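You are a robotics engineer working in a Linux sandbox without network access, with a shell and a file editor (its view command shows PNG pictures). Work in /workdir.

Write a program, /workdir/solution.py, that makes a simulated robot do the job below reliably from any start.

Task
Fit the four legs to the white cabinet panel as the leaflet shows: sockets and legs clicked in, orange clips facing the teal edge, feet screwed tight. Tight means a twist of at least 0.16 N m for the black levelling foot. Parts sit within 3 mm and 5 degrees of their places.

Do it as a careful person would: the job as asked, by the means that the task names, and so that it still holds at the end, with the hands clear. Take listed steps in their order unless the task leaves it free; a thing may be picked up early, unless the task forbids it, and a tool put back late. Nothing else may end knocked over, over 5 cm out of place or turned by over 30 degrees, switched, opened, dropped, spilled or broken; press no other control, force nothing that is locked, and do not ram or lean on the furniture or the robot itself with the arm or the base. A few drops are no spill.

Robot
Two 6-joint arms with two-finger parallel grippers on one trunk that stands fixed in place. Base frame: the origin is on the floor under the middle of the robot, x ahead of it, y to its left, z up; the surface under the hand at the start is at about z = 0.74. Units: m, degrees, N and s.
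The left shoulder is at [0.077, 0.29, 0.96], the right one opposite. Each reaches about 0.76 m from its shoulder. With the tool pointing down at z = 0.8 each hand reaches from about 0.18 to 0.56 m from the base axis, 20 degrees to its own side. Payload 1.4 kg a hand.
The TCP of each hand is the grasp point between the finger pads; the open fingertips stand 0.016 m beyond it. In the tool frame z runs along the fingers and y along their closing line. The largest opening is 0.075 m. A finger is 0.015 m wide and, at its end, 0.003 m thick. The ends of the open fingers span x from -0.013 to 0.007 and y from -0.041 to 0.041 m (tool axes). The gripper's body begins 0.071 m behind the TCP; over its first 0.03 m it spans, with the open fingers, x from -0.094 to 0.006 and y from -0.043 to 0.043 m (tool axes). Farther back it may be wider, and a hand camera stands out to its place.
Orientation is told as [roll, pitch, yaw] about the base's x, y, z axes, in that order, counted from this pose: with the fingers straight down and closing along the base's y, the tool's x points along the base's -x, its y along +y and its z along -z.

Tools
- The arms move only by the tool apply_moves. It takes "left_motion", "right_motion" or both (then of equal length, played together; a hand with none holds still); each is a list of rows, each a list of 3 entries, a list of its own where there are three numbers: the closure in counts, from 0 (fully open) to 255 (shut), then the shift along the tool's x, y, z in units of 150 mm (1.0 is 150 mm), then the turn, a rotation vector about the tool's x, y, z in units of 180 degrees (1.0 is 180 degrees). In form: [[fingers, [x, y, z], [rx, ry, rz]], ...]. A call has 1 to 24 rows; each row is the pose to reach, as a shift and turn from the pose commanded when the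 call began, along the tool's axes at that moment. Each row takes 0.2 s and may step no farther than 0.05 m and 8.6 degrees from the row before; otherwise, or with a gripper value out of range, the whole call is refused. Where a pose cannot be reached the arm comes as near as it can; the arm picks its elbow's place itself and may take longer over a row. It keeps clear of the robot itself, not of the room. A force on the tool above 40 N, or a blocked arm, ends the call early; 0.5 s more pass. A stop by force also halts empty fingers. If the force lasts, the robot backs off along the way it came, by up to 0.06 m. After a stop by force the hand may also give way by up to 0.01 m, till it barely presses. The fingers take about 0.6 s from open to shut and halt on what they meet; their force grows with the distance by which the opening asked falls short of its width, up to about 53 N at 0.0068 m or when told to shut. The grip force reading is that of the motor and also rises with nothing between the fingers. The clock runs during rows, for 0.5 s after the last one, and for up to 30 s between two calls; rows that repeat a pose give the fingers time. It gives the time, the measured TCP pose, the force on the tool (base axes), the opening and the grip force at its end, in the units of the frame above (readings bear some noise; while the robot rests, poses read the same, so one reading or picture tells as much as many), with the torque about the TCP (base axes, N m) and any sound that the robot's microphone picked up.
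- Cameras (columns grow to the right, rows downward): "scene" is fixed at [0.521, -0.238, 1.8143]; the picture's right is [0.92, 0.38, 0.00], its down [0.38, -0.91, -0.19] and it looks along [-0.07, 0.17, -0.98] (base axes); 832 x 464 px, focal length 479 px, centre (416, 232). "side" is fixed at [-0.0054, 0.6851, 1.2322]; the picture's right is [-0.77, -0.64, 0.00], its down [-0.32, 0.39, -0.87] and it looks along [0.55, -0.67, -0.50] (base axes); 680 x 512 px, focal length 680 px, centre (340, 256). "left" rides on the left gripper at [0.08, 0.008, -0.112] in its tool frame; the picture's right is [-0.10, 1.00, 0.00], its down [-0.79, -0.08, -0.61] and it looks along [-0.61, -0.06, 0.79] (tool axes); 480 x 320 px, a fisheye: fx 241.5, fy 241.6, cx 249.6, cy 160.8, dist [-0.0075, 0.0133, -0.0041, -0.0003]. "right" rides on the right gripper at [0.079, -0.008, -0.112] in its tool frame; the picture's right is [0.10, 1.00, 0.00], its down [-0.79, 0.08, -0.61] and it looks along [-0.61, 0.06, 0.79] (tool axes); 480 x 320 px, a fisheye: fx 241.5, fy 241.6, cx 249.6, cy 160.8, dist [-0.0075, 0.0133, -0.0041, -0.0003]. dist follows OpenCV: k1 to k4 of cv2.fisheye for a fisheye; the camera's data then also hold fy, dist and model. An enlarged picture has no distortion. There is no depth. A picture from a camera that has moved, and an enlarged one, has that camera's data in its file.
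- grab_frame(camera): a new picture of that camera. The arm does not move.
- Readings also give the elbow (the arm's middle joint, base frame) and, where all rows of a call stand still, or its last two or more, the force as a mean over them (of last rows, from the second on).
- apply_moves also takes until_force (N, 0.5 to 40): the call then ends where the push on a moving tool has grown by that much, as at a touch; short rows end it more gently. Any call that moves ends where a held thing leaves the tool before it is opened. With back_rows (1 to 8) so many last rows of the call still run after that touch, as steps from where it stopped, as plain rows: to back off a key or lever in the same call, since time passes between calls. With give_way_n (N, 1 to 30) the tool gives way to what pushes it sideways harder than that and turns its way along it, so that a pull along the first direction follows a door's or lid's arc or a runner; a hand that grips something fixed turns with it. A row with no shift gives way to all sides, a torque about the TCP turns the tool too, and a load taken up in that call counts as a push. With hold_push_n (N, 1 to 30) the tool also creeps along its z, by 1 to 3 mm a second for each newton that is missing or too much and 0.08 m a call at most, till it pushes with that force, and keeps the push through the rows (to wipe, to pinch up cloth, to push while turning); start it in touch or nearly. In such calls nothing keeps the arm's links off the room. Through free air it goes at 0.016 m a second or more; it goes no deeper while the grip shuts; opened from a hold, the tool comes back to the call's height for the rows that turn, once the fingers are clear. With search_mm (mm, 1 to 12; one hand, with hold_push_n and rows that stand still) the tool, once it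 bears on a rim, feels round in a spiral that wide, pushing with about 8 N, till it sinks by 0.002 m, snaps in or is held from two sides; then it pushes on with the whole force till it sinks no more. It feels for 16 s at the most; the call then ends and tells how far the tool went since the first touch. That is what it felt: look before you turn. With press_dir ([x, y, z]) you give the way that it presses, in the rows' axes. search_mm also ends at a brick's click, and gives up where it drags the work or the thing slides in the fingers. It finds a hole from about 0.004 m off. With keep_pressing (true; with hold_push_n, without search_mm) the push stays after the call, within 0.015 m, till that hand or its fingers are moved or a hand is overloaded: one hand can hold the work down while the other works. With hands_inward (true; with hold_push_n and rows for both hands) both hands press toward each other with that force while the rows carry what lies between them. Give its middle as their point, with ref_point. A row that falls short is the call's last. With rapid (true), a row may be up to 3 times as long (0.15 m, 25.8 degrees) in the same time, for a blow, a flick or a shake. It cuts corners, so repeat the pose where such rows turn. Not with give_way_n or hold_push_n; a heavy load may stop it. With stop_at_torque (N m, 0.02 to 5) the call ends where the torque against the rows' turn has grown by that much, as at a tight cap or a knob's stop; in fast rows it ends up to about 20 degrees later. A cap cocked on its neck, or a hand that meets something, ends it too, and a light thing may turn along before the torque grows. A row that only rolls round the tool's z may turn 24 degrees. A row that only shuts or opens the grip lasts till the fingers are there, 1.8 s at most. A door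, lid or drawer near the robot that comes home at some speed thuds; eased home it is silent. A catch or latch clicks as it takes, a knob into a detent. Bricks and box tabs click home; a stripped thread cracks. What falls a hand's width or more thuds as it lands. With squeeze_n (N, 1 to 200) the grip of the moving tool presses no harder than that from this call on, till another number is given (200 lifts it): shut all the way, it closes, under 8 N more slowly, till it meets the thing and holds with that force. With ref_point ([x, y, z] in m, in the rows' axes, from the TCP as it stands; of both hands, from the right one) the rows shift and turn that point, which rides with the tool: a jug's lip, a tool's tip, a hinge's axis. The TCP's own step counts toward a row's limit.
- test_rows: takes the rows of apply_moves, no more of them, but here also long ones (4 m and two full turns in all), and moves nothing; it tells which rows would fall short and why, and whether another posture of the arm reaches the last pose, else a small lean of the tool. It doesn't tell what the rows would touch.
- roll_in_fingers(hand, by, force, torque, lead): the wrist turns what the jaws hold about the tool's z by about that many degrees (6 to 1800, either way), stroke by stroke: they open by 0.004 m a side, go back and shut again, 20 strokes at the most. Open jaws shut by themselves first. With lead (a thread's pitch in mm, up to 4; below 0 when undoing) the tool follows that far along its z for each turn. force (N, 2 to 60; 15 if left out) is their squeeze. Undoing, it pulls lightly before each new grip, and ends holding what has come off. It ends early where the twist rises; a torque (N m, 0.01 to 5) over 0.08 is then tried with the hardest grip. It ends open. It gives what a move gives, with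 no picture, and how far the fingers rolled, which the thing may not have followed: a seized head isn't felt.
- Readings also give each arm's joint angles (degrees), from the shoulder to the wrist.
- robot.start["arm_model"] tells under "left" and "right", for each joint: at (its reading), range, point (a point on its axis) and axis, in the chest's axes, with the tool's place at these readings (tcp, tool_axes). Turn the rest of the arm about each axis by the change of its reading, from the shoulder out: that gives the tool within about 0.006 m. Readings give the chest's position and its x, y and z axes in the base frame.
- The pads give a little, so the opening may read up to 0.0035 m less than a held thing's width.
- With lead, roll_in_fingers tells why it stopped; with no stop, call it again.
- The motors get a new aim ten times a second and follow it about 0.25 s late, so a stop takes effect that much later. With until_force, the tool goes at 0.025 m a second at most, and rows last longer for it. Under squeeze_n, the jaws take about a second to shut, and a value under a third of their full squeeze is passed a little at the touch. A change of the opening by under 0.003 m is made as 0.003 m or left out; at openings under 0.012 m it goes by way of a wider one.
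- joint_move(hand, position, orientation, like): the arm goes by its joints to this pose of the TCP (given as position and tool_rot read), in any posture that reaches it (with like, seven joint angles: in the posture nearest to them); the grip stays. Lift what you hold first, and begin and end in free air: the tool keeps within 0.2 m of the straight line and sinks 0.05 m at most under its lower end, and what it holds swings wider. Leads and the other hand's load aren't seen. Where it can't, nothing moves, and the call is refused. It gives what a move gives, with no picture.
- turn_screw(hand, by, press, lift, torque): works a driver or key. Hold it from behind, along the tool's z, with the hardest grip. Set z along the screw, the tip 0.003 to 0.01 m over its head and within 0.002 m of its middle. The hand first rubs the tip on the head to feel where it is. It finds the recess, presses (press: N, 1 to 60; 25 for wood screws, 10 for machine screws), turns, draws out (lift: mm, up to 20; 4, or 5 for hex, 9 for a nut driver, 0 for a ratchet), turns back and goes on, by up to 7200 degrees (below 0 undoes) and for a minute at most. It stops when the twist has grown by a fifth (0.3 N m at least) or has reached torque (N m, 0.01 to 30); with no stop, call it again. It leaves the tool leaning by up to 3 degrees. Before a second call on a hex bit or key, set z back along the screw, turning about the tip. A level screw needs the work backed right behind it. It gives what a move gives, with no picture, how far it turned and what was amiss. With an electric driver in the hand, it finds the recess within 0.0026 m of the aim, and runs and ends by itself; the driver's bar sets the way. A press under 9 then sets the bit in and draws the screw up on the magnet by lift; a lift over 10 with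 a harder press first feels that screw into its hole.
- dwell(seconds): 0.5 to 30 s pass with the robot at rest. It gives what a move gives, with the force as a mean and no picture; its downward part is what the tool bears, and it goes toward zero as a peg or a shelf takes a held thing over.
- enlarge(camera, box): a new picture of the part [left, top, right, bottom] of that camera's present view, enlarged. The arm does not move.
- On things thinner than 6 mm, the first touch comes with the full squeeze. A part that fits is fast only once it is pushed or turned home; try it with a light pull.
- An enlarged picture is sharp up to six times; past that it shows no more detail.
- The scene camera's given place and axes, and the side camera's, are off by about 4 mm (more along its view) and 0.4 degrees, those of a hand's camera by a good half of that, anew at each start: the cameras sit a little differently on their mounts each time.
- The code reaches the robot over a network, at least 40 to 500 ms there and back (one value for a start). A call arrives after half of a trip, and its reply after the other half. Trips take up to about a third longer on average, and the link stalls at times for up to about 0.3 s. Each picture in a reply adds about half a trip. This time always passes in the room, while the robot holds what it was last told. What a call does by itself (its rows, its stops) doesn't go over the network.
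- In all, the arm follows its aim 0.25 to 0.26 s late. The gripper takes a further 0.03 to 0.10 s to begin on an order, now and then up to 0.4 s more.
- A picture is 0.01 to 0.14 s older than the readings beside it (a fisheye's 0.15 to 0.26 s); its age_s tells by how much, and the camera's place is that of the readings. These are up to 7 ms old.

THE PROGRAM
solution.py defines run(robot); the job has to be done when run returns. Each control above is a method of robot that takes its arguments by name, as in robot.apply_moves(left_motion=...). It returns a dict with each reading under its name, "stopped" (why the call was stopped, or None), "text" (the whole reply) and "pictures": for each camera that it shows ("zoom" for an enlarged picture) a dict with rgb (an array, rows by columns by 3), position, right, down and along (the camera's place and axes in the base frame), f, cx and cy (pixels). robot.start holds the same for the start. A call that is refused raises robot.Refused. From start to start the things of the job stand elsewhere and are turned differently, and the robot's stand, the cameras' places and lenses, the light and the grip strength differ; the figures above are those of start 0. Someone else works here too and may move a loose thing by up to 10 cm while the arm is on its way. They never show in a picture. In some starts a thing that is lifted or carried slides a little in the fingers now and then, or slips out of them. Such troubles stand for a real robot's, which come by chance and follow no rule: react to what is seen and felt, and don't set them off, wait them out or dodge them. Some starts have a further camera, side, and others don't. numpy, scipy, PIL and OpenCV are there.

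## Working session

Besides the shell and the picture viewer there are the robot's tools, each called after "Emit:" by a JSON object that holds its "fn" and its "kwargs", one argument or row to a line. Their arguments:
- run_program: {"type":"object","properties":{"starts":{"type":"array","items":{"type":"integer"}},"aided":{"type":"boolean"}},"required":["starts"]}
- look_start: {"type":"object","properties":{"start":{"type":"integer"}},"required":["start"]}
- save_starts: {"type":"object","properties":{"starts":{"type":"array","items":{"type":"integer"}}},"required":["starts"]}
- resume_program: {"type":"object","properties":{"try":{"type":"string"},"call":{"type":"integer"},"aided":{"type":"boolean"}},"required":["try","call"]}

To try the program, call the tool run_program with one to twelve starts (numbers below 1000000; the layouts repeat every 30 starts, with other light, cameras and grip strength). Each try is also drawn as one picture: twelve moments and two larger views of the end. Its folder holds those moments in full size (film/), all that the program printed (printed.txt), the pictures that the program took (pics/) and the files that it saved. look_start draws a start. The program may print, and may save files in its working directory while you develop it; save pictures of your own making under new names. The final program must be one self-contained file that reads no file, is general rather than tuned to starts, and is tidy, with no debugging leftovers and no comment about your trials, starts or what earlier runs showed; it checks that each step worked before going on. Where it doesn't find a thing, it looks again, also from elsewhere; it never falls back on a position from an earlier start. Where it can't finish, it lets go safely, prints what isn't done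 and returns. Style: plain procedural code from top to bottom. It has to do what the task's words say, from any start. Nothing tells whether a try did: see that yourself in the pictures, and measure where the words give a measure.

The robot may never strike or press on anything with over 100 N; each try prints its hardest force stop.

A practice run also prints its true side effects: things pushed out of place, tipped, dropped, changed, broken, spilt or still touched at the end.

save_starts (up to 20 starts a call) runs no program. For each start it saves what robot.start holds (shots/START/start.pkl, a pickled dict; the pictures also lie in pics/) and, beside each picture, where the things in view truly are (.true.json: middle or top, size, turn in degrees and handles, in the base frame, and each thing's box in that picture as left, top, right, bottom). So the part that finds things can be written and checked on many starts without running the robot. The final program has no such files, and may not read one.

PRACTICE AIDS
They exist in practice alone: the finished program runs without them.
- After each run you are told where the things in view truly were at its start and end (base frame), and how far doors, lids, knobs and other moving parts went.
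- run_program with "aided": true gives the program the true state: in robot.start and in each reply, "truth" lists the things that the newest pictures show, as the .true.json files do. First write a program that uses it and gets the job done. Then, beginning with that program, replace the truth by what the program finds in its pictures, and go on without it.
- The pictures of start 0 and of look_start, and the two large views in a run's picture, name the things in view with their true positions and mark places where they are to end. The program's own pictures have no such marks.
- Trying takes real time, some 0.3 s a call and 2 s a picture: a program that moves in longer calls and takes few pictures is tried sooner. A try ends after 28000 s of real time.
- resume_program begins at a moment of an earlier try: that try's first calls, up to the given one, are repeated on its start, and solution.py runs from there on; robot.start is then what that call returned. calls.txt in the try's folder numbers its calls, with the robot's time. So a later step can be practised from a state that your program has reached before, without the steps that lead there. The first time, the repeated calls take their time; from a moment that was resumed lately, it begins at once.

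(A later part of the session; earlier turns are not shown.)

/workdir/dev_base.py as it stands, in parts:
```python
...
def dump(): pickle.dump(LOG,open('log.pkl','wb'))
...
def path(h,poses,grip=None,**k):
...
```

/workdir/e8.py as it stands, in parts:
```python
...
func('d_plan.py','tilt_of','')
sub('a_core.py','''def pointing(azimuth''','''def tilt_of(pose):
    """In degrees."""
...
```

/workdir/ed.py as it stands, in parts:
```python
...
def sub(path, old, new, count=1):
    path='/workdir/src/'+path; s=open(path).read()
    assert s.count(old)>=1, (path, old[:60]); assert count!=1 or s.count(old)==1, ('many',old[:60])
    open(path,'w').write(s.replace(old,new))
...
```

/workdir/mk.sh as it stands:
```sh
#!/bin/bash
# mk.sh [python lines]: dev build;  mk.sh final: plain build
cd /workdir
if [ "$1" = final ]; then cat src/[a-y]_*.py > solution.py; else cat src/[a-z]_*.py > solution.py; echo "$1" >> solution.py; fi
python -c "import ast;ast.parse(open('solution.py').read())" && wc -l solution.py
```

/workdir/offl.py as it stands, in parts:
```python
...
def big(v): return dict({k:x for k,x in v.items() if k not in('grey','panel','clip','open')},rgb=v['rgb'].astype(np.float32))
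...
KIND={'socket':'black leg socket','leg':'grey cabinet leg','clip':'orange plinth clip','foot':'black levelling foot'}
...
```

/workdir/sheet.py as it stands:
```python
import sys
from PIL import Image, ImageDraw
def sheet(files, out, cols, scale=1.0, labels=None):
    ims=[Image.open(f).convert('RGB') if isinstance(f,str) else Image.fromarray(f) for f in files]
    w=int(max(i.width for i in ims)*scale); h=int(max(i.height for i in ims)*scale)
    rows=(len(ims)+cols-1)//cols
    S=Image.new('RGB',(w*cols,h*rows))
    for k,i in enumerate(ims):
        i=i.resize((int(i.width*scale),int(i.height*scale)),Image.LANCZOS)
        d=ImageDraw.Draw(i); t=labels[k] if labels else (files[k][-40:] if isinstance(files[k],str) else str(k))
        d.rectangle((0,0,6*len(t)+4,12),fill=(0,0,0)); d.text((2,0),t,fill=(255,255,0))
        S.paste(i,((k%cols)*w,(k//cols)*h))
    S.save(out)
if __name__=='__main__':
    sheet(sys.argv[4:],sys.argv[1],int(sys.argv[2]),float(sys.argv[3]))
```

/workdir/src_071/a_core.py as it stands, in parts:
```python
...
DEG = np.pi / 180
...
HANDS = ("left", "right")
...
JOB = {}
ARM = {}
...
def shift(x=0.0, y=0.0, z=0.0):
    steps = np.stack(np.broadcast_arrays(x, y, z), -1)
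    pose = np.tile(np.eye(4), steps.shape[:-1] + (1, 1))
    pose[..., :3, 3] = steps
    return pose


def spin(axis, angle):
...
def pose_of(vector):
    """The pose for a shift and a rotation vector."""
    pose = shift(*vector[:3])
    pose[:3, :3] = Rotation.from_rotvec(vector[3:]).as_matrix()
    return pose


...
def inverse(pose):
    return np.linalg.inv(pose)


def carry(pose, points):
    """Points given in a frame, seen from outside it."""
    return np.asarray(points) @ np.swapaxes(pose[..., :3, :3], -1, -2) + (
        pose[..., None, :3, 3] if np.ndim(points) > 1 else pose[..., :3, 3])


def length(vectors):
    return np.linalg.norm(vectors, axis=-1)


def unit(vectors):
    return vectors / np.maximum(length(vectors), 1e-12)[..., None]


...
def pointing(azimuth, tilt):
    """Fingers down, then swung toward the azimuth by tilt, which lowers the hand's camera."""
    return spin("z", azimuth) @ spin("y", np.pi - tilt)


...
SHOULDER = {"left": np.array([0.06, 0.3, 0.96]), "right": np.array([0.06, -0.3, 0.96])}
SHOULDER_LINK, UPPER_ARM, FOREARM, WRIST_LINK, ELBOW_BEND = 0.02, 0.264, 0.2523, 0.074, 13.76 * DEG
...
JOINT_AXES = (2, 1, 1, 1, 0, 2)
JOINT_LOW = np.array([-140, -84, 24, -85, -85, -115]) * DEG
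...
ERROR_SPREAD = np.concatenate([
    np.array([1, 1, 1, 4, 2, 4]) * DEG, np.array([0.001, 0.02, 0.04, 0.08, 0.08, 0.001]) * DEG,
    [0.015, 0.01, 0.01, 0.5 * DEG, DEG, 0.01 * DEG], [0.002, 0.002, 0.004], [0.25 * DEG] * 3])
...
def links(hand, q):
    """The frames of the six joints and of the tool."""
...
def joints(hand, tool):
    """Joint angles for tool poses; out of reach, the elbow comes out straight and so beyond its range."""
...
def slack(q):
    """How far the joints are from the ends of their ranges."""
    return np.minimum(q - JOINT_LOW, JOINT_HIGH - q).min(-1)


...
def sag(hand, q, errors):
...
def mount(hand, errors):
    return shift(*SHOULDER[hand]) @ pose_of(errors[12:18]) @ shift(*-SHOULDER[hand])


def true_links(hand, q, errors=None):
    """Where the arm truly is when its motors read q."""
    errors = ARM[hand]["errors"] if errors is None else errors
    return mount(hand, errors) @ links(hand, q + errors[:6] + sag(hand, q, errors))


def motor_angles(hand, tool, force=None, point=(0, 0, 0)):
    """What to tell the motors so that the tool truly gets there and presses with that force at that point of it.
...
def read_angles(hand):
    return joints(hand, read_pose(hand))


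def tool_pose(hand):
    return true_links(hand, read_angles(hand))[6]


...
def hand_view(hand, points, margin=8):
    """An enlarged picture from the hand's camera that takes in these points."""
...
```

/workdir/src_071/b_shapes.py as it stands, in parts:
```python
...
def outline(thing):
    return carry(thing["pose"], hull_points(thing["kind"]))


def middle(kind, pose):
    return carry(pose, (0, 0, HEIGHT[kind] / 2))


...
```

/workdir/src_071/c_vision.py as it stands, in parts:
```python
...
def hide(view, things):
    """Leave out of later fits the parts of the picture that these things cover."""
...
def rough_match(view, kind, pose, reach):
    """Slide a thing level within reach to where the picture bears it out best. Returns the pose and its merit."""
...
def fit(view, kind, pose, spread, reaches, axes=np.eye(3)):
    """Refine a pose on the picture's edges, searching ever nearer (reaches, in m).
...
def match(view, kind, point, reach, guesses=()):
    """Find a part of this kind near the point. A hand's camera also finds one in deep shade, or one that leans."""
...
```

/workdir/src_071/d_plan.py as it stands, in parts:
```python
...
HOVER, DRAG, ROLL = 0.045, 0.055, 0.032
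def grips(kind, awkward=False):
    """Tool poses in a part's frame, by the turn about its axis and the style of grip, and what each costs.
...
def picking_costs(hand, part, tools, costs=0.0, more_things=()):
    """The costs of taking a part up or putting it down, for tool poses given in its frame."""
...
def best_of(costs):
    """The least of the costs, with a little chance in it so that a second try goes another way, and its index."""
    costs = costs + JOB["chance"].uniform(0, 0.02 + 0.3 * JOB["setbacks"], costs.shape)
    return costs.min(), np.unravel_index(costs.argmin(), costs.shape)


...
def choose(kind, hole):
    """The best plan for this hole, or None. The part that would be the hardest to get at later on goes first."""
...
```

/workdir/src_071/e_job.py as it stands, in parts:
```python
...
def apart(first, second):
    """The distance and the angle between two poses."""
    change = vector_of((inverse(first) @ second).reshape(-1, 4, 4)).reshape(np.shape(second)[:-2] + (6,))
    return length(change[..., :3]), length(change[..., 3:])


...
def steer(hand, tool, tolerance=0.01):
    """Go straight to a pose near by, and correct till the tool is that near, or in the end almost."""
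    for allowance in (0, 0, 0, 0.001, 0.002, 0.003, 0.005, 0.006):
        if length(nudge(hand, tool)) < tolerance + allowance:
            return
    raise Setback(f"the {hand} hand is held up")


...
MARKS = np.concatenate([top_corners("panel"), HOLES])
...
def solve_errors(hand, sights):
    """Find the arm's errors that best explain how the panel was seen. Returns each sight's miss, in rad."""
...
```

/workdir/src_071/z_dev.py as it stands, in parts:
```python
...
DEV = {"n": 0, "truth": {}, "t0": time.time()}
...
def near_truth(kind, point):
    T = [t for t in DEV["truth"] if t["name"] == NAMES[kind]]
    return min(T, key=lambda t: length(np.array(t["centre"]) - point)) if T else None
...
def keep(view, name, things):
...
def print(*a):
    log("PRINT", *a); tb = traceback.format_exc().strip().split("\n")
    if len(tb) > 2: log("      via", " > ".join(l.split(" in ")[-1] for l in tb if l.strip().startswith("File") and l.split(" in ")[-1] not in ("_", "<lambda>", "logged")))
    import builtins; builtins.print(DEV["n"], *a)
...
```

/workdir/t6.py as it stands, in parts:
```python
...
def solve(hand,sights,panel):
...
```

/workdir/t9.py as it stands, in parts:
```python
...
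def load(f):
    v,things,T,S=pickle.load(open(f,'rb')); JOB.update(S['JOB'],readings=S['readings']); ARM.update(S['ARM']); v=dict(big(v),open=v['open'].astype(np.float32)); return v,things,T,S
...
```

View /workdir/o.png

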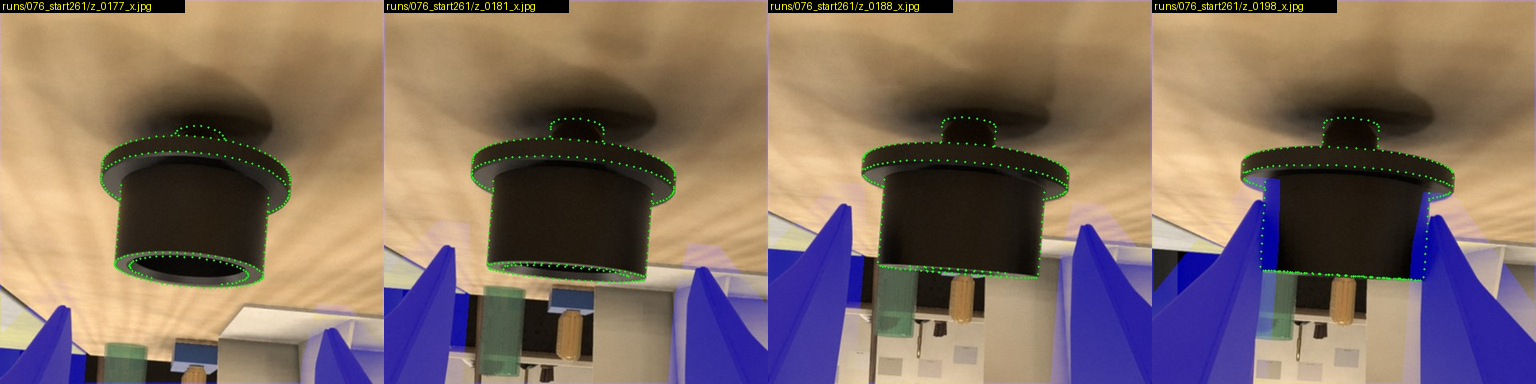

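```bash
cd /workdir && cat > t82.py <<'E'
import re,os
exec(open('offl.py').read())
rows=[]
for log in sorted(glob.glob('runs/0[5-7]*/log.txt')):
    d=os.path.dirname(log); armed=False
    for l in open(log):
        if ' shut ' in l: armed=True; gap=float(l.split()[2])
        elif 'in_hand' in l and armed:
            armed=False; n=int(l.split()[0]); f=f'{d}/z_{n:04d}_hand.pkl'
            if not os.path.exists(f): continue
            m=np.array(re.findall(r'moved \[([^\]]*)\]',l)[0].split(),float)
            try: v,th,T,S=pickle.load(open(f,'rb'))
            except Exception: continue
            ARM.update(S['ARM']); h=[h for h in HANDS if ARM[h]['held']]
            if not h or len(ARM[h[0]]['errors'])!=len(ERROR_SPREAD): continue
            h=h[0]; held=ARM[h]['held']; tool=held['from']@inverse(shift(*-m/1000)@held['grip'])
            q=motor_angles(h,tool)/DEG; w=tool[:3,:3]@m; r=unit((tool[:3,3]-SHOULDER[h])*(1,1,0))
            rows.append((q[2],w@r,w[2],np.arccos(-tool[2,2])/DEG,d[5:],held['kind'],n,h,q[1],q[3]))
        elif 'STEP' in l: armed=False
pickle.dump(rows,open('t82.pkl','wb'))
A=np.array([r[:4] for r in rows])
for lo,hi in ((-200,30),(30,35),(35,40),(40,45),(45,50),(50,60),(60,70),(70,90),(90,120),(120,180)):
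    s=(A[:,0]>=lo)&(A[:,0]<hi)
    if s.any(): print(lo,hi,s.sum(),'radial median %.1f p10 %.1f p90 %.1f'%tuple(np.percentile(A[s,1],(50,10,90))),'up %.1f'%np.median(A[s,2]))
for r in sorted(rows)[:40]: print('%.0f rad %.1f up %.1f tilt %.0f'%r[:4],*r[4:8],'q2 %.0f q4 %.0f'%r[8:])
E
python3 t82.py
```

```text
Traceback (most recent call last):
  File "/workdir/t82.py", line 7, in <module>
    if ' shut ' in l: armed=True; gap=float(l.split()[2])
                                      ~~~~~^^^^^^^^^^^^^^
ValueError: could not convert string to float: 'shut'
```

```bash
cd /workdir && sed -i "s/armed=True; gap=float(l.split()\[2\])/armed='PRINT' not in l/" t82.py && python3 t82.py
```

```text
-200 30 3 radial median 4.7 p10 2.6 p90 12.1 up 0.8
30 35 1 radial median 3.4 p10 3.4 p90 3.4 up 0.3
35 40 4 radial median 3.8 p10 2.8 p90 8.0 up 0.2
40 45 16 radial median 0.9 p10 -1.2 p90 3.9 up 0.3
45 50 13 radial median 0.3 p10 -2.3 p90 2.5 up 0.0
50 60 64 radial median -0.1 p10 -1.2 p90 2.0 up 0.2
60 70 56 radial median 0.4 p10 -0.8 p90 1.7 up -0.1
70 90 74 radial median 0.1 p10 -1.0 p90 1.7 up 0.3
90 120 127 radial median 0.3 p10 -0.6 p90 1.7 up 0.0
120 180 162 radial median 0.1 p10 -1.0 p90 1.3 up 0.4
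-180 rad 13.9 up 1.5 tilt 50 072_start261 socket 184 right q2 -180 q4 -180
21 rad 2.1 up 0.8 tilt 56 058_start218 leg 236 right q2 89 q4 22
26 rad 4.7 up 0.5 tilt 52 058_start218 clip 522 right q2 86 q4 14
33 rad 3.4 up 0.3 tilt 46 052_start220 leg 319 right q2 79 q4 31
35 rad 4.8 up -0.6 tilt 51 058_start233 socket 216 right q2 79 q4 12
35 rad 9.4 up -2.5 tilt 52 063_start231 socket 192 right q2 80 q4 18
36 rad 2.8 up 0.9 tilt 47 058_start219 leg 466 left q2 80 q4 20
37 rad 2.8 up 1.4 tilt 60 058_start215 foot 677 right q2 81 q4 2
40 rad -0.1 up -0.4 tilt 32 052_start203 clip 581 right q2 74 q4 35
40 rad -2.9 up 1.1 tilt 51 056_start204 leg 450 left q2 79 q4 13
40 rad 0.9 up 0.9 tilt 46 052_start209 clip 444 left q2 77 q4 18
40 rad -1.7 up 1.0 tilt 46 052_start204 clip 581 left q2 76 q4 34
41 rad 4.5 up -0.1 tilt 52 052_start203 socket 179 right q2 77 q4 6
41 rad 3.4 up 0.1 tilt 22 058_start210 socket 203 left q2 70 q4 56
41 rad 2.9 up 0.0 tilt 30 052_start203 leg 293 left q2 69 q4 63
42 rad 4.4 up -1.4 tilt 45 063_start228 clip 609 left q2 76 q4 12
43 rad 0.0 up 1.4 tilt 46 063_start226 clip 446 right q2 76 q4 17
44 rad 0.4 up 0.6 tilt 12 063_start224 leg 276 left q2 72 q4 69
44 rad 0.9 up -0.1 tilt 36 058_start216 leg 357 left q2 71 q4 53
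44 rad 2.4 up 0.8 tilt 51 052_start204 leg 411 left q2 77 q4 12
44 rad 2.6 up -0.6 tilt 52 063_start227 socket 217 left q2 75 q4 7
44 rad 1.8 up -1.1 tilt 50 063_start230 socket 217 right q2 75 q4 26
44 rad 0.7 up 2.1 tilt 15 052_start209 leg 299 left q2 72 q4 63
44 rad -0.6 up 0.7 tilt 53 063_start224 clip 705 left q2 77 q4 6
45 rad 0.6 up 0.0 tilt 41 063_start224 clip 644 right q2 73 q4 26
46 rad 0.2 up 1.2 tilt 34 058_start233 clip 506 right q2 71 q4 30
47 rad 2.4 up 0.2 tilt 49 058_start211 clip 477 right q2 74 q4 12
47 rad 2.5 up 1.4 tilt 47 058_start210 clip 528 left q2 74 q4 17
48 rad -2.6 up 0.9 tilt 9 052_start203 leg 322 left q2 66 q4 69
48 rad 0.3 up -1.1 tilt 35 058_start218 leg 387 right q2 69 q4 36
49 rad -0.0 up -0.4 tilt 23 063_start277 socket 239 right q2 66 q4 48
49 rad -0.3 up 0.4 tilt 32 058_start213 clip 528 right q2 68 q4 67
49 rad 0.8 up -1.8 tilt 30 058_start210 foot 983 left q2 68 q4 38
50 rad 2.5 up -0.1 tilt 36 052_start208 socket 247 right q2 68 q4 31
50 rad -1.0 up -1.2 tilt 10 058_start212 socket 128 right q2 65 q4 53
50 rad 1.8 up -0.7 tilt 25 063_start228 leg 491 left q2 68 q4 32
50 rad -3.2 up 1.6 tilt 20 058_start215 leg 435 left q2 69 q4 48
50 rad 2.6 up -2.1 tilt 26 063_start230 clip 530 right q2 68 q4 60
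50 rad 4.7 up 0.1 tilt 47 058_start219 clip 560 right q2 71 q4 10
51 rad -0.4 up 0.4 tilt 17 063_start229 leg 253 right q2 66 q4 58
```

```bash
cd /workdir && cat > x_261.py <<'E'
def script():
    h = "right"; part = [p for p in JOB["loose"] if p["kind"] == "socket"][0]
    def show(tag):
        v = hand_view(h, outline(part), 30); hide(v, []); v["plain"] = False
        s = match(v, "socket", middle("socket", part["pose"]), 0.014, [part["pose"]]); g = inverse(tool_pose(h)) @ s["pose"]
        print(tag, f"share {s['share']:.2f}", "at", middle("socket", s["pose"]) * 1000, s["pose"][:2, 2] / DEG, "in tool", carry(g, (0, 0, 0.0305)) * 1000, "tool", tool_pose(h)[:3, 3] * 1000, "q", read_angles(h)[1:4] / DEG, near_truth("socket", np.array([0.73, -0.3, 0.76]))["centre"])
        keep(v, "x", [s]); part["pose"] = s["pose"]
    show("hover")
    tools, costs = grips("socket")
    tools = part["pose"] @ tools; d, a = apart(tool_pose(h) @ shift(z=HOVER), tools); i = np.unravel_index(np.argmin(a + 5 * d), a.shape); tool = tools[i]
    steer(h, shift(-0.06, 0, 0.005) @ tool, 0.002)
    for x in (-60, -45, -30, -20, -12, -6, 0, 3, 6, 9):
        try:
            steer(h, shift(x / 1000, 0, 0.005) @ tool, 0.002); show(x)
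        except Setback as e: print(x, e)
DEV.update(resume="/workdir/runs/072_start261/z_0176_at.pkl", script=script, verbose=1)
E
./mk.sh "$(cat x_261.py)"
```

```text
2352 solution.py
```

Emit:
{"fn": "resume_program", "kwargs": {
  "try": "072_start261",
  "call": 176,
  "aided": true
}}

```text
start 261: the program ran to its end; ended at 379 s after 33 calls; force stops 0; side effects: none; picture: runs/077_start261/film.png
truly, at the start (base frame, m): white cabinet panel middle [0.422, -0.025, 0.749], turned 0.0 degrees; orange plinth clip middle [0.57, 0.284, 0.748], turned 109.0 degrees; orange plinth clip middle [0.585, -0.209, 0.748], turned -178.0 degrees; black leg socket middle [0.387, 0.25, 0.76], turned -49.0 degrees; grey cabinet leg middle [0.407, 0.326, 0.756], turned -86.0 degrees; black levelling foot middle [0.276, 0.165, 0.757], turned 87.0 degrees; black leg socket middle [0.393, -0.239, 0.764], turned -83.0 degrees; grey cabinet leg middle [0.203, -0.38, 0.756], turned -137.0 degrees; black levelling foot middle [0.252, -0.202, 0.757], turned -161.0 degrees; black leg socket middle [0.467, 0.172, 0.764], turned -103.0 degrees; grey cabinet leg middle [0.257, 0.347, 0.756], turned -60.0 degrees; black levelling foot middle [0.279, 0.263, 0.757], turned -61.0 degrees; black leg socket middle [0.732, -0.301, 0.76], turned -20.0 degrees; grey cabinet leg middle [0.442, -0.362, 0.756], turned 59.0 degrees; black levelling foot middle [0.247, -0.293, 0.757], turned -122.0 degrees; socket rack middle [0.424, 0.182, 0.748], turned -103.0 degrees
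truly, at the end (base frame, m): white cabinet panel middle [0.422, -0.025, 0.749], turned 0.0 degrees; orange plinth clip middle [0.57, 0.284, 0.748], turned 109.0 degrees; orange plinth clip middle [0.585, -0.209, 0.748], turned -178.0 degrees; black leg socket middle [0.317, 0.053, 0.766], turned -102.0 degrees; grey cabinet leg middle [0.407, 0.326, 0.756], turned -86.0 degrees; black levelling foot middle [0.276, 0.165, 0.757], turned 87.0 degrees; black leg socket middle [0.527, -0.097, 0.766], turned -48.0 degrees; grey cabinet leg middle [0.203, -0.38, 0.756], turned -137.0 degrees; black levelling foot middle [0.252, -0.202, 0.757], turned -161.0 degrees; black leg socket middle [0.527, 0.053, 0.766], turned -49.0 degrees; grey cabinet leg middle [0.257, 0.347, 0.756], turned -60.0 degrees; black levelling foot middle [0.279, 0.263, 0.757], turned -61.0 degrees; black leg socket middle [0.732, -0.301, 0.76], turned -20.0 degrees; black levelling foot middle [0.247, -0.293, 0.757], turned -122.0 degrees; socket rack middle [0.438, -0.233, 0.748], turned -83.0 degrees; cabinet leg leaflet middle [0.722, 0.002, 0.873], turned -90.0 degrees
177 hover share 0.92 at [ 732.9 -299.   760.3] [0.6 0.3] in tool [ 4.4 -2.7 58.2] tool [ 690.3 -296.   810.5] q [63.  60.4 10.4] [0.732, -0.301, 0.76]
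180 -60 share 0.87 at [ 734.4 -301.8  759.5] [-0.3  0.4] in tool [-35.4  -2.9  59.4] tool [ 665.7 -299.   778.9] q [60.3 74.2 -1.1] [0.732, -0.301, 0.76]
183 -45 share 0.89 at [ 733.9 -301.6  759.9] [-0.6  0.5] in tool [-23.5  -2.2  48. ] tool [ 681.5 -299.3  781.5] q [63.5 67.   2.7] [0.732, -0.301, 0.76]
185 -30 share 0.89 at [ 734.3 -299.7  759.5] [-0.4  0.5] in tool [-15.2  -2.   36.3] tool [ 696.2 -297.7  780.3] q [67.5 59.2  6.4] [0.732, -0.301, 0.76]
187 -20 share 0.82 at [ 735.4 -301.9  759.4] [-0.1  0.6] in tool [-9.1 -1.9 29. ] tool [ 707.  -299.7  780.8] q [71.  51.6 10.7] [0.732, -0.301, 0.76]
189 -12 share 0.84 at [ 736.4 -299.5  759.5] [-0.1  0.6] in tool [-5.5 -1.4 24.2] tool [ 714.  -297.9  780.6] q [73.4 46.8 13. ] [0.732, -0.301, 0.76]
191 -6 share 0.85 at [ 737.7 -301.7  759.5] [0.1 0.3] in tool [-2.6 -2.2 19.7] tool [ 720.6 -299.5  780.2] q [76.5 40.5 16.4] [0.732, -0.301, 0.76]
194 0 share 0.83 at [ 742.  -300.1  759.4] [-0.1  0.3] in tool [-1.7 -1.1 18.4] tool [ 726.4 -298.9  779.9] q [79.4 34.7 19.1] [0.732, -0.301, 0.76]
201 3 share 0.86 at [ 745.8 -301.2  759.4] [-0.1  0.2] in tool [-1.2 -0.8 19.1] tool [ 730.  -300.2  780.7] q [81.4 30.4 21.1] [0.732, -0.301, 0.76]
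209 6 share 0.89 at [ 757.3 -299.7  759.2] [-0.7  0.1] in tool [-13.1  -1.7  24.2] tool [ 730.1 -298.   774.6] q [84.6 24.8 24.5] [0.732, -0.301, 0.76]
209 9 the right arm does not reach there
```

```bash
cd /workdir && grep -n "^def match" -A42 src/c_vision.py; grep -n "^def fit" -A45 src/c_vision.py | head -70; cat > t81.py <<'E'
exec(open('t9.py').read().split("if __name__")[0])
for f in sorted(glob.glob('runs/077_start261/z_*_x.pkl')):
    v,things,T,S=load(f); tool=tool_pose('right')
    r=fit(v,'socket',things[0]['pose'],(0.03,0.03,0.03,0.1,0.1,0.1),(0.003,0.002,0.002,0.001,0.001,0.001))
    print(f[-12:],'q',read_angles('right')[1:4]/DEG,'tool',tool[:3,3]*1000,'match',middle('socket',things[0]['pose'])*1000,'free',middle('socket',r['pose'])*1000,r['pose'][:2,2]/DEG,round(r['share'],2))
E
python3 t81.py
```

```text
209:def match(view, kind, point, reach, guesses=()):
210-    """Find a part of this kind near the point. A hand's camera also finds one in deep shade, or one that leans."""
211-    part = best_fit(view, kind, point, reach, guesses, RESTS[kind])
212-    for other, tilts in ((dict(view, plain=False), RESTS[kind]), (view, LEANS[kind])):
213-        if "on_camera" in view and part["share"] < 0.8:
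214-            trial = best_fit(other, kind, point, reach, guesses, tilts)
215-            agrees = length(outline(trial).mean(0) - outline(part).mean(0)) < 0.004
216-            if trial["merit"] > max(part["merit"] + 10, 30) and trial["share"] > (0.7 if agrees else 0.88):
217-                part = trial
218-    if kind == "foot" and tilt_of(part["pose"]) < 9:
219-        upright = turned_like(kind, part["pose"], np.eye(4))
220-        part["pose"] = fit(view, kind, upright, (0.005, 0.005, 0.0015, 0.003, 0.003, 0.2), (0.002, 0.001))["pose"]
221-    if kind == "leg":
222-        part["pose"] = thread_up(view, part["pose"], guesses)
223-    return part
224-
225-
226-def blobs(view, mask, smallest, largest):
227-    """Points on the table where the mask is thickest, within these radii."""
228-    depth = cv2.distanceTransform(mask.astype(np.uint8), cv2.DIST_L2, 5)
229-    points = []
230-    while len(points) < 60:
231-        row, column = np.unravel_index(depth.argmax(), depth.shape)
232-        point = on_ray(view, np.array([column, row]) + 0.5, TABLE + 0.018)
233-        radius = depth[row, column]
234-        if radius < max(smallest / pixel_size(view, point), 2):
235-            break
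236-        if radius * pixel_size(view, point) < largest:
237-            points.append(point)
238-        cv2.circle(depth, (int(column), int(row)), int(1.6 * radius) + 1, 0, -1)
239-    return points
240-
241-
242-def is_seen(part):
243-    return part["share"] > 0.55 and part["share"] * part["outline"] > 45
244-
245-
246-def filling(view, mask, part):
247-    """How much of a part's inside the mask takes up."""
248-    centre = middle(part["kind"], part["pose"])
249-    points = centre + np.multiply.outer((0.3, 0.5, 0.7), carry(part["pose"], hull_points(part["kind"])) - centre)
250-    shown = sample(view["open"], project(view, points))
251-    return (sample(mask.astype(np.float32), project(view, points)) * shown).sum() / max(shown.sum(), 1)
86:def fit(view, kind, pose, spread, reaches, axes=np.eye(3)):
87-    """Refine a pose on the picture's edges, searching ever nearer (reaches, in m).
88-
89-    The spread tells how far it may be off in shift and turn, along these axes. Returns the pose, the
90-    share of the visible outline that was found, how many points that outline has, and a merit.
91-    """
92-    centre = middle(kind, pose)
93-    size, frame = pixel_size(view, centre), shift(*centre)
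94-    frame[:3, :3] = axes
95-    start, change, prior = inverse(frame) @ pose, np.zeros(6), np.diag(1 / np.square(spread))
96-    result = {"kind": kind, "pose": pose, "share": 0.0, "outline": 0, "merit": -99.0}
97-    for reach in reaches:
98-        reach = max(reach / size, 2.0)
99-        points, pixels, normals, outer = visible_edges(view, kind, pose, 0.004 if kind == "panel" else 0.002)
100-        if len(points) < 8:
101-            return result
102-        offsets = np.arange(-np.ceil(reach), np.ceil(reach) + 0.1, 0.5)
103-        places = pixels[:, None] + offsets[:, None] * normals[:, None]
104-        steps = np.maximum(edge_steps(view, kind, places, normals, outer, 1.0), 0)
105-        best = (np.sqrt(steps) * np.exp(-0.5 * (offsets / reach) ** 2)).argmax(1)
106-        around = np.clip(best[:, None] + np.arange(-3, 4), 0, len(offsets) - 1)
107-        peaks = np.take_along_axis(steps, around, 1)
108-        strength = peaks.max(1) / sample(tones(view, kind)[2], pixels[:, None])[:, 0]
109-        peaks = np.maximum(peaks - 0.5 * peaks.max(1, keepdims=True), 0) + 1e-9
110-        misses = (peaks * offsets[around]).sum(1) / peaks.sum(1)
111-        shown = sample(view["open"], pixels[:, None])[:, 0] > 0.99
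112-        trust = np.clip(strength / 0.12 - 0.5, 0, 1) * np.where(outer, 1, 0.3) * shown
113-        slopes = np.stack([((project(view, points + 1e-5 * axis) - pixels) * normals).sum(1) / 1e-5
114-                           for axis in axes.T], 1)
115-        slopes = np.hstack([slopes, np.cross(carry(inverse(frame), points) - change[:3], slopes)])
116-        step = np.zeros(6)
117-        for scale in (reach, reach / 2, reach / 3, reach / 4):
118-            weights = trust / (scale**2 + (misses - slopes @ step) ** 2)
119-            information = slopes.T * weights @ slopes / 3
120-            step = np.linalg.solve(information + prior, slopes.T * weights @ misses / 3 - prior @ change)
121-        change = change + step
122-        pose = frame @ pose_of(change) @ start
123-        found = trust * (np.abs(misses - slopes @ step) < max(0.0007 / size, 1.4))
124-    count = max((outer & shown).sum(), 1)
125-    merit = found[outer].sum() - 0.5 * count + (found / 0.3 - 0.45)[~outer & shown].sum() * 0.5
126-    return {"kind": kind, "pose": pose, "share": found[outer].sum() / count, "outline": count, "merit": merit}
127-
128-
129-# ---------------------------------------------------------------- finding things
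130-
131-def support(point):
z_0177_x.pkl q [63.  60.4 10.4] tool [ 690.3 -296.   810.5] match [ 732.9 -299.   760.3] free [ 732.7 -299.   760.4] [0.7 0.4] 0.92
z_0180_x.pkl q [60.3 74.2 -1.1] tool [ 665.7 -299.   778.9] match [ 734.4 -301.8  759.5] free [ 734.6 -301.8  759.5] [-0.3  0.4] 0.86
z_0183_x.pkl q [63.5 67.   2.7] tool [ 681.5 -299.3  781.5] match [ 733.9 -301.6  759.9] free [ 733.7 -301.6  760. ] [-0.6  0.5] 0.89
z_0185_x.pkl q [67.5 59.2  6.4] tool [ 696.2 -297.7  780.3] match [ 734.3 -299.7  759.5] free [ 734.4 -299.8  759.4] [-0.4  0.5] 0.87
z_0187_x.pkl q [71.  51.6 10.7] tool [ 707.  -299.7  780.8] match [ 735.4 -301.9  759.4] free [ 734.7 -301.8  759.5] [0.1 0.4] 0.82
z_0189_x.pkl q [73.4 46.8 13. ] tool [ 714.  -297.9  780.6] match [ 736.4 -299.5  759.5] free [ 736.  -299.4  759.6] [0.1 0.5] 0.84
z_0191_x.pkl q [76.5 40.5 16.4] tool [ 720.6 -299.5  780.2] match [ 737.7 -301.7  759.5] free [ 737.6 -301.7  759.5] [0.1 0.3] 0.84
z_0194_x.pkl q [79.4 34.7 19.1] tool [ 726.4 -298.9  779.9] match [ 742.  -300.1  759.4] free [ 741.9 -300.2  759.4] [-0.   0.5] 0.83
z_0201_x.pkl q [81.4 30.4 21.1] tool [ 730.  -300.2  780.7] match [ 745.8 -301.2  759.4] free [ 745.5 -301.3  759.5] [0.1 0.4] 0.84
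z_0209_x.pkl q [84.6 24.8 24.5] tool [ 730.1 -298.   774.6] match [ 757.3 -299.7  759.2] free [ 757.2 -299.7  759.2] [-0.7  0.1] 0.89
```

```bash
cd /workdir && ls runs/072_start261/cal_*; cat > t83.py <<'E'
exec(open('t9.py').read().split("if __name__")[0])
def sights_of(f):
    L=pickle.load(open(f,'rb')); hand=L[0]; out=[]
    S=L[-1][1]; JOB.update(S['JOB']); 
    for v,S,T in L[1:]:
        JOB.update(S['JOB'],readings=S['readings']); ARM.update(S['ARM']); v=big(v); hide(v,[]); pose=JOB['panel']['pose']
        if len(out)<3: pose=rough_match(v,'panel',pose,0.07)[0]
        p=fit(v,'panel',pose,(0.02,0.02,0.02,0.08,0.08,0.08),(0.03,0.03,0.02,0.015,0.01,0.006,0.004,0.002,0.001,0.001))
        if p['share']>0.7: out.append((read_angles(hand),v['on_camera'],unit(carry(inverse(v['pose'])@p['pose'],MARKS))))
    return hand,out,JOB['panel']['pose'].copy(),ARM[hand]['camera'].copy(),ARM[hand]['errors'].copy()
if __name__=='__main__':
    D={}
    for f in sorted(glob.glob('runs/072_*/cal_*.pkl')+glob.glob('runs/063_*/cal_*.pkl')):
        D[f]=sights_of(f); print(f,D[f][0],len(D[f][1]),D[f][4][:6]/DEG,D[f][4][12:15]*1000,flush=True)
    pickle.dump(D,open('t83.pkl','wb'))
E
time python3 t83.py
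```

```text
runs/072_start261/cal_0038.pkl
runs/072_start261/cal_0071.pkl
runs/063_start222/cal_0040.pkl left 10 [ 0.5 -0.5  0.1  3.3  1.5 -3.9] [11.4  8.6 -4.2]
runs/063_start222/cal_0076.pkl right 10 [-0.8 -0.1 -0.5  1.1 -3.5  1. ] [ 0.8 -0.2 -2. ]
runs/063_start223/cal_0038.pkl left 10 [ 0.1  0.3 -0.7 -1.3  0.9  1.3] [-3.1 -1.  -1.3]
runs/063_start223/cal_0071.pkl right 10 [ 1.  -1.1  0.5  2.6  2.8  0. ] [18.1 -1.  -0.5]
runs/063_start224/cal_0040.pkl left 10 [-0.5  0.3 -0.1 -2.1 -0.9 -5.2] [-8.5  8.8  0.4]
runs/063_start224/cal_0073.pkl right 10 [-0.1  0.3 -0.6  2.  -0.   1.6] [ 3.3  3.5 -0.9]
runs/063_start225/cal_0038.pkl left 10 [-1.1  0.8 -0.1  0.9 -2.3 -1.7] [ 7.4 -1.5 -1.1]
runs/063_start225/cal_0071.pkl right 10 [-0.3  0.2  0.8 -1.1 -0.6 -2.8] [ 0.9 -1.9  1.2]
runs/063_start226/cal_0040.pkl left 10 [ 0.1  0.2 -0.3  1.   0.7 -0.3] [14.8  4.4  0.9]
runs/063_start226/cal_0074.pkl right 10 [-0.1 -0.3 -0.4 -1.7  0.8  3.3] [-1.8  3.5  1.2]
runs/063_start227/cal_0038.pkl left 10 [-0.   0.2  0.6  1.7  0.7  2.1] [12.9  0.3 -3.8]
runs/063_start227/cal_0072.pkl right 10 [-0.7 -0.2 -0.3  0.2 -1.6 -0.9] [ 0.7  0.8 -0.4]
runs/063_start228/cal_0038.pkl left 10 [-0.5 -0.5  0.1  4.9 -0.6 -3.3] [ 7.4  6.  -4.5]
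runs/063_start228/cal_0071.pkl right 10 [ 0.1  0.5 -0.  -0.1  1.2 -2.6] [-15.    6.9   1.7]
runs/063_start229/cal_0037.pkl left 10 [ 0.2  0.3 -0.3 -1.5  0.7 -1.7] [-8.5  5.3 -2.3]
runs/063_start229/cal_0071.pkl right 10 [ 0.2 -0.1 -0.5  1.2  0.4  1.2] [ 4.5  3.4 -2.3]
runs/063_start230/cal_0039.pkl left 10 [ 0.7  0.4  0.6  1.2  3.5 -0.2] [ 9.7 -0.1  5. ]
runs/063_start230/cal_0072.pkl right 10 [-0.6  0.6 -0.  -2.  -0.9 -3.6] [-9.2 -4.2  2.5]
runs/063_start231/cal_0038.pkl left 10 [-0.4  0.2 -0.3 -3.7 -0.5 -1. ] [-8.3  1.9 -0.7]
runs/063_start231/cal_0071.pkl right 10 [-0.2  0.1 -0.9 -5.2  0.7 -3.4] [-18.1   6.4  -1. ]
runs/063_start232/cal_0038.pkl left 10 [ 0.3  0.9 -0.2 -0.7  1.9  3.7] [-5.2 -0.9 -1. ]
runs/063_start232/cal_0071.pkl right 10 [-0.1  0.6  0.4  4.2 -0.1 -3.1] [17.1  0.2 -1.1]
runs/063_start277/cal_0038.pkl left 10 [-0.2  0.3 -0.9  1.4 -0.3 -0.6] [-6.9  2.  -3.8]
runs/063_start277/cal_0071.pkl right 10 [ 0.3  0.2  0.4 -1.5  0.1 -4.6] [-12.1   4.3   1.4]
runs/072_start260/cal_0039.pkl left 10 [0.5 0.4 0.7 1.3 3.5 0.1] [ 9.6 -3.8  3.1]
runs/072_start260/cal_0073.pkl right 10 [-0.6  0.4  0.7 -2.2 -0.8 -3. ] [-8.7 -6.2  2. ]
runs/072_start261/cal_0038.pkl left 10 [-0.7  0.4 -1.  -3.4 -0.6 -1.3] [-12.6   9.3  -1.6]
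runs/072_start261/cal_0071.pkl right 10 [-0.7 -0.7 -0.8 -5.1  0.4 -3.4] [-24.3  13.1  -1.3]
real	0m10.666s
user	0m9.860s
sys	0m1.050s
```

```bash
cd /workdir && cat > t84.py <<'E'
exec(open('t9.py').read().split("if __name__")[0])
D=pickle.load(open('t83.pkl','rb'))
old_true=true_links
def jac(frames):
    axes=np.stack([frames[...,j,:3,a] for j,a in enumerate(JOINT_AXES)],-2)
    return np.swapaxes(np.concatenate([np.cross(axes,frames[...,6:,:3,3]-frames[...,:6,:3,3]),axes],-1),-1,-2)
def make(lam,rotw=1.0):
    def f(hand,q,errors=None):
        e=ARM[hand]['errors'] if errors is None else errors
        J=jac(links(hand,q))*np.array([1,1,1,rotw,rotw,rotw])[:,None]
        dq=(np.swapaxes(J,-1,-2)@np.linalg.solve(J@np.swapaxes(J,-1,-2)+lam**2*np.eye(6),np.broadcast_to(np.append(e[12:15],[0,0,0])[:,None],J.shape[:-1]+(1,))))[...,0]
        e2=e.copy(); e2[12:15]=0
        return mount(hand,e2)@links(hand,q+e[:6]+sag(hand,q,e)+dq)
    return f
def calib(key):
    hand,sights,P,cam,e=D[key]; JOB['panel']={'pose':P}; ARM[hand]={'errors':np.zeros(len(e)),'camera':cam}
    solve_errors(hand,sights); m=solve_errors(hand,sights); return hand,m,ARM[hand]['errors'].copy()
far=[]
for f in sorted(glob.glob('runs/077_start261/z_*_x.pkl')):
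    v,things,T,S=load(f); far.append((read_angles('right'),v['on_camera'],carry(inverse(v['pose']),middle('socket',things[0]['pose']))))
if __name__=='__main__':
  for name,tl in (('old',old_true),('lin0',make(1e-4)),('lin.01',make(0.01)),('lin.02',make(0.02)),('lin.04',make(0.04))):
    true_links=tl
    hand,m,e=calib('runs/072_start261/cal_0071.pkl'); cam=ARM[hand]['camera']
    pts=np.array([carry(true_links(hand,q)[6]@cam@pose_of(e[18:])@oc,p) for q,oc,p in far])*1000
    print(name,'rms',np.sqrt((m**2).mean())*1000,'prior',length(e/ERROR_SPREAD),e[:6]/DEG,e[12:15]*1000); print('   x',pts[:,0],'\n   z',pts[:,2])
    R=[calib(k) for k in D]; print('   all rms',[round(float(np.sqrt((r[1]**2).mean())*1000),2) for r in R if length(r[2][12:15])>0.013],'mean',np.mean([(r[1]**2).mean() for r in R])**.5*1000,'prior',np.mean([length(r[2]/ERROR_SPREAD)**2 for r in R]))
E
time python3 t84.py
```

```text
old rms 1.1510152751482596 prior 3.5033338250074344 [-0.5 -0.8 -1.2 -4.6  0.5 -3.3] [-23.7  12.5  -4.1]
   x [732.9 734.4 733.9 734.3 735.4 736.4 737.7 742.  745.8 757.3] 
   z [760.3 759.5 759.9 759.5 759.4 759.5 759.5 759.4 759.4 759.2]
   all rms [0.81, 1.14, 0.74, 0.84, 0.68, 1.16, 0.96, 0.78, 1.11, 1.15] mean 0.9428433291675338 prior 8.076609250810296
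lin0 rms 0.8546421293437739 prior 3.2939242250448917 [-0.4 -0.6 -0.7 -4.8  0.7 -3.1] [-21.7  12.2  -4.1]
   x [731.4 733.8 733.  732.8 732.8 732.6 731.1 730.3 726.4 711.2] 
   z [763.3 762.7 763.2 762.8 762.8 763.  763.  762.9 763.  763.2]
   all rms [0.86, 1.12, 0.74, 0.8, 1.03, 0.93, 0.76, 1.04, 0.85] mean 0.9135650183941033 prior 7.7898491445141245
lin.01 rms 0.8613540473909872 prior 3.326186212552557 [-0.4 -0.6 -0.8 -4.8  0.7 -3.1] [-22.   12.4  -4.4]
   x [731.6 733.9 733.2 733.  733.2 733.2 732.3 733.  732.  731.9] 
   z [763.  762.5 762.9 762.5 762.6 762.7 762.8 762.7 762.7 762.7]
   all rms [0.86, 1.12, 0.75, 0.79, 0.76, 1.03, 0.93, 0.76, 1.04, 0.86] mean 0.9140705231911292 prior 7.7942285118118715
lin.02 rms 0.8998306193455866 prior 3.4597991076731747 [-0.5 -0.6 -1.  -4.6  0.7 -3.2] [-22.6  12.8  -5.3]
   x [732.1 734.1 733.5 733.6 734.3 734.9 735.4 739.  742.5 756.5] 
   z [762.3 761.6 762.1 761.7 761.7 761.8 761.9 761.7 761.8 761.6]
   all rms [0.88, 1.12, 0.77, 0.79, 0.74, 1.04, 0.93, 0.76, 1.06, 0.9] mean 0.9204295539339881 prior 7.936928072846869
lin.04 rms 1.202283520728828 prior 4.641105383513248 [-0.7 -1.  -1.3 -4.2  0.8 -3.4] [-23.8  14.5  -7.3]
   x [733.8 734.9 734.7 735.6 737.6 739.5 742.5 749.4 755.9 772.1] 
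   z [758.5 757.8 758.1 757.6 757.5 757.6 757.5 757.3 757.3 756.8]
   all rms [1.0, 1.12, 0.87, 0.82, 1.13, 0.95, 0.78, 1.2, 1.2] mean 0.9837684004595957 prior 9.210954398361528
real	0m34.062s
user	0m34.158s
sys	0m0.052s
```

```bash
cd /workdir && cat > p1.py <<'E'
from ed import *
sub('a_core.py','''def true_links(hand, q, errors=None):
    """Where the arm truly is when its motors read q."""
    errors = ARM[hand]["errors"] if errors is None else errors
    return mount(hand, errors) @ links(hand, q + errors[:6] + sag(hand, q, errors))
''','''def arm_length(bend):
    return np.sqrt(UPPER_ARM**2 + FOREARM**2 + 2 * UPPER_ARM * FOREARM * np.cos(bend))


def shortfall(q, errors):
    """The mount's shift comes about through the joints, so toward a straight elbow the arm falls short by x, y, z."""
    bend = np.maximum(q[..., 2], JOINT_LOW[2]) - ELBOW_BEND
    outward = (spin("z", q[..., 0]) @ spin("y", q[..., 1] + bend / 2))[..., :3, 2]
    wanted, lever = outward @ errors[12:15], UPPER_ARM * FOREARM * np.sin(bend) / arm_length(bend)
    gained = arm_length(bend - wanted * lever / (lever**2 + 0.012**2)) - arm_length(bend)
    return np.moveaxis(outward, -1, 0) * (wanted - gained)


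def true_links(hand, q, errors=None):
    """Where the arm truly is when its motors read q."""
    errors = ARM[hand]["errors"] if errors is None else errors
    base = shift(*-shortfall(q, errors)) @ mount(hand, errors)
    return base[..., None, :, :] @ links(hand, q + errors[:6] + sag(hand, q, errors))
''')
sub('a_core.py','''    errors = ARM[hand]["errors"]
    q = joints(hand, inverse(mount(hand, errors)) @ tool)
''','''    errors, short = ARM[hand]["errors"], np.zeros(3)
    for _ in range(7):
        q = joints(hand, inverse(mount(hand, errors)) @ shift(*short) @ tool)
        short = shortfall(q - errors[:6], errors)
''')
E
PYTHONPATH=. python3 p1.py && cat > t85.py <<'E'
exec(open('t9.py').read().split("if __name__")[0])
import os
D=pickle.load(open('t83.pkl','rb')); new_true=true_links
def old_true(hand,q,errors=None):
    e=ARM[hand]['errors'] if errors is None else errors
    return mount(hand,e)@links(hand,q+e[:6]+sag(hand,q,e))
def calib(key):
    hand,sights,P,cam,e=D[key]; JOB['panel']={'pose':P}; ARM[hand]={'errors':np.zeros(len(e)),'camera':cam}
    solve_errors(hand,sights); m=solve_errors(hand,sights); return hand,m,ARM[hand]['errors'].copy(),cam
if not os.path.exists('t85.pkl'):
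    O=[]
    for d in sorted({os.path.dirname(k) for k in D}):
        for f in sorted(glob.glob(d+'/z_*_at.pkl')):
            v,th,T,S=load(f); p=th[0]
            if p['share']<0.75 or p['kind']=='clip': continue
            hand=min(HANDS,key=lambda h:length(tool_pose(h)[:3,3]-v['pose'][:3,3])); c=middle(p['kind'],p['pose'])
            t=min((np.array(t['centre'])+S['off'] for t in T if t['name']==KIND[p['kind']]),key=lambda x:length(x-c),default=None)
            if t is not None and length(t-c)<0.012: O.append((d,hand,read_angles(hand),v['on_camera'],carry(inverse(v['pose']),c),t))
    pickle.dump(O,open('t85.pkl','wb'))
O=pickle.load(open('t85.pkl','rb'))
def score(name):
    C={(os.path.dirname(k),D[k][0]):calib(k) for k in D}
    E=np.array([carry(true_links(h,q,C[d,h][2])[6]@C[d,h][3]@pose_of(C[d,h][2][18:])@oc,p)-t for d,h,q,oc,p,t in O])*1000
    far=np.array([o[2][2]<70*DEG for o in O])
    print(name,len(O),'cal %.3f'%(np.mean([(c[1]**2).mean() for c in C.values()])**.5*1000),'mean',E.mean(0).round(2).tolist(),'sd',E.std(0).round(2).tolist(),'far',far.sum(),E[far].mean(0).round(2).tolist(),E[far].std(0).round(2).tolist(),flush=True); return C
if __name__=='__main__':
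    true_links=old_true; score('old')
    true_links=new_true; C=score('new')
    h,m,e,cam=C['runs/072_start261','right']; X=[]
    for f in sorted(glob.glob('runs/077_start261/z_*_x.pkl')):
        v,th,T,S=load(f); X.append(carry(true_links(h,read_angles(h),e)[6]@cam@pose_of(e[18:])@v['on_camera']@inverse(v['pose']),middle('socket',th[0]['pose']))*1000)
    print(np.array(X).T)
    for k in (('runs/072_start261','right'),('runs/063_start223','right'),('runs/063_start225','right')):
        ARM['right']['errors']=C[k][2]; print(k,C[k][2][12:15]*1000)
        xs=np.arange(0.69,0.78,0.004); tools=shift(xs,-0.3,0.78)@pointing(0,52*DEG); q=motor_angles('right',tools); ok=slack(q)>0
        print('  x',xs[ok]*1000,'\n  q3',q[ok,2]/DEG,'\n  miss',(true_links('right',q[ok])[:,6,0,3]-xs[ok])*1000, ok.astype(int))
E
time python3 t85.py
```

```text
old 169 cal 0.943 mean [-0.28, 0.01, 0.46] sd [1.78, 1.48, 1.48] far 47 [-0.16, -0.03, 0.15] [2.11, 1.69, 1.6]
new 169 cal 0.931 mean [-0.47, -0.02, 0.57] sd [1.78, 1.44, 1.5] far 47 [-0.55, -0.05, 0.3] [2.05, 1.62, 1.66]
[[ 731.1  733.3  732.6  732.3  732.4  732.3  731.1  731.3  729.7  727.6]
 [-298.1 -300.9 -300.7 -298.9 -301.  -298.6 -300.8 -299.2 -300.1 -298.6]
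 [ 762.5  762.   762.4  762.   761.9  762.1  762.1  762.   762.   761.9]]
('runs/072_start261', 'right') [-22.9  11.5  -2.6]
  x [690. 694. 698. 702. 706. 710. 714.] 
  q3 [61.2 58.8 56.2 53.3 50.1 46.4 41.4] 
  miss [ 0.1  0.1  0.   0.   0.  -0.  -0.1] [1 1 1 1 1 1 1 0 0 0 0 0 0 0 0 0 0 0 0 0 0 0 0]
('runs/063_start223', 'right') [18.6 -1.  -1.4]
  x [690. 694. 698. 702. 706. 710. 714. 718. 722. 726. 730. 734. 738. 742. 746. 750. 754. 758.] 
  q3 [79.9 78.3 76.6 74.9 73.1 71.2 69.3 67.4 65.3 63.2 61.  58.6 56.1 53.4 50.5 47.1 43.  36.4] 
  miss [-0.1 -0.1 -0.1 -0.1 -0.1 -0.1 -0.1 -0.1 -0.1 -0.1 -0.2 -0.2 -0.2 -0.2 -0.2 -0.2 -0.3 -0.6] [1 1 1 1 1 1 1 1 1 1 1 1 1 1 1 1 1 1 0 0 0 0 0]
('runs/063_start225', 'right') [ 0.8 -2.1  2.2]
  x [690. 694. 698. 702. 706. 710. 714. 718. 722. 726. 730. 734. 738. 742. 746. 750. 754.] 
  q3 [72.3 70.5 68.6 66.7 64.7 62.7 60.5 58.3 56.  53.6 51.  48.2 45.2 41.9 38.2 33.9 28.5] 
  miss [-0.1 -0.1 -0.1 -0.1 -0.1 -0.1 -0.1 -0.1 -0.1 -0.1 -0.1 -0.1 -0.1 -0.1 -0.1 -0.1 -0.1] [1 1 1 1 1 1 1 1 1 1 1 1 1 1 1 1 1 0 0 0 0 0 0]
real	0m12.394s
user	0m11.711s
sys	0m0.101s
```

```bash
cd /workdir && cat t79.py; cat > t86.py <<'E'
exec(open('t85.py').read().split("if __name__")[0])
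E_={h:calib(k)[2] for k in D if '072_start261' in k for h in [D[k][0]]}
for dx in (0,0.005,0.01,0.02,0.03,0.045,0.06):
    S=pickle.load(open('runs/072_start261/state_0172.pkl','rb')); JOB.update(S['JOB'],readings=S['readings']); ARM.update(S['ARM'])
    for h in HANDS: ARM[h]['errors']=E_[h]
    part=[p for p in JOB['loose'] if p['kind']=='socket'][0]; part['pose']=shift(dx)@part['pose']
    t=time.time(); p=choose('socket',2); t=time.time()-t
    if not p: print(dx,None,'%.1fs'%t); continue
    if 'stroke' in p: print(dx,'drag',p['cost'],p['stroke']*1000,np.arccos(-p['tool'][2,2])/DEG,'%.1fs'%t); continue
    c=picking_costs(p['hand'],part,p['tools'],p['costs']); i=best_of(c)[1]; tool=part['pose']@p['tools'][i]
    print(dx,'cost %.1f'%p['cost'],'stage' if 'spot' in p else '','tilt %.0f'%(np.arccos(-tool[2,2])/DEG),'axis in tool',carry(inverse(tool)@part['pose'],(0,0,0.03))*1000,'q',motor_angles(p['hand'],tool)/DEG,'n',np.isfinite(c).sum(),'%.1fs'%t)
E
python3 t86.py
```

```text
import sys,os
os.environ['OMP_NUM_THREADS']='1'; os.environ['OPENBLAS_NUM_THREADS']='1'
exec(open('offl.py').read())
new_balls=hand_balls
def old_balls(gap):
    b=new_balls(gap); return b[b[:,2]!=-0.06]
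def desc(p): return 'none' if not p else '%s%.1f'%('drag' if 'stroke' in p else 'stage' if 'spot' in p else '',p['cost'])
runs=sorted(glob.glob('runs/063_*')+glob.glob('runs/058_*'))[int(sys.argv[1])::2]
for run in runs:
    out=[];seen=set();t0=time.time()
    for f in sorted(glob.glob(run+'/s_*.pkl'))[1:]:
        T,S=pickle.load(open(f,'rb')); JOB.update(S['JOB'],readings=S['readings']); ARM.update(S['ARM']); JOB['setbacks']=0
        todo=[(k,h) for k,h in fitting_order() if not any(p['kind']==k for p in stack_at(h))]
        if not todo or todo[0] in seen: continue
        seen.add(todo[0]); r=[]
        for hand_balls in (old_balls,new_balls):
            if hand_balls is new_balls:
                for p in JOB['fitted']:
                    if p['kind']=='foot' and p['fast']: p['pose']=shift(z=-0.012)@p['pose']
            JOB['chance']=np.random.default_rng(1); p=choose(*todo[0]); d=desc(p)
            if todo[0][0]=='foot':
                foot={'kind':'foot','hole':todo[0][1],'pose':seat('foot',todo[0][1])}; JOB['fitted'].append(foot)
                try: d+='/%d'%len(best_strokes(foot)[1])
                except Setback: d+='/X'
                JOB['fitted'].pop()
            r.append(d)
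        if r[0]!=r[1]: out.append('%s%d %s>%s'%(todo[0][0][0],todo[0][1],*r))
    print(run[5:],len(seen),'%ds'%(time.time()-t0),' | '.join(out),flush=True)Traceback (most recent call last):
  File "/workdir/t86.py", line 1, in <module>
    exec(open('t85.py').read().split("if __name__")[0])
    ~~~~^^^^^^^^^^^^^^^^^^^^^^^^^^^^^^^^^^^^^^^^^^^^^^^
  File "<string>", line 1
    exec(open('t9.py').read().split("
                                    ^
SyntaxError: unterminated string literal (detected at line 1)
```

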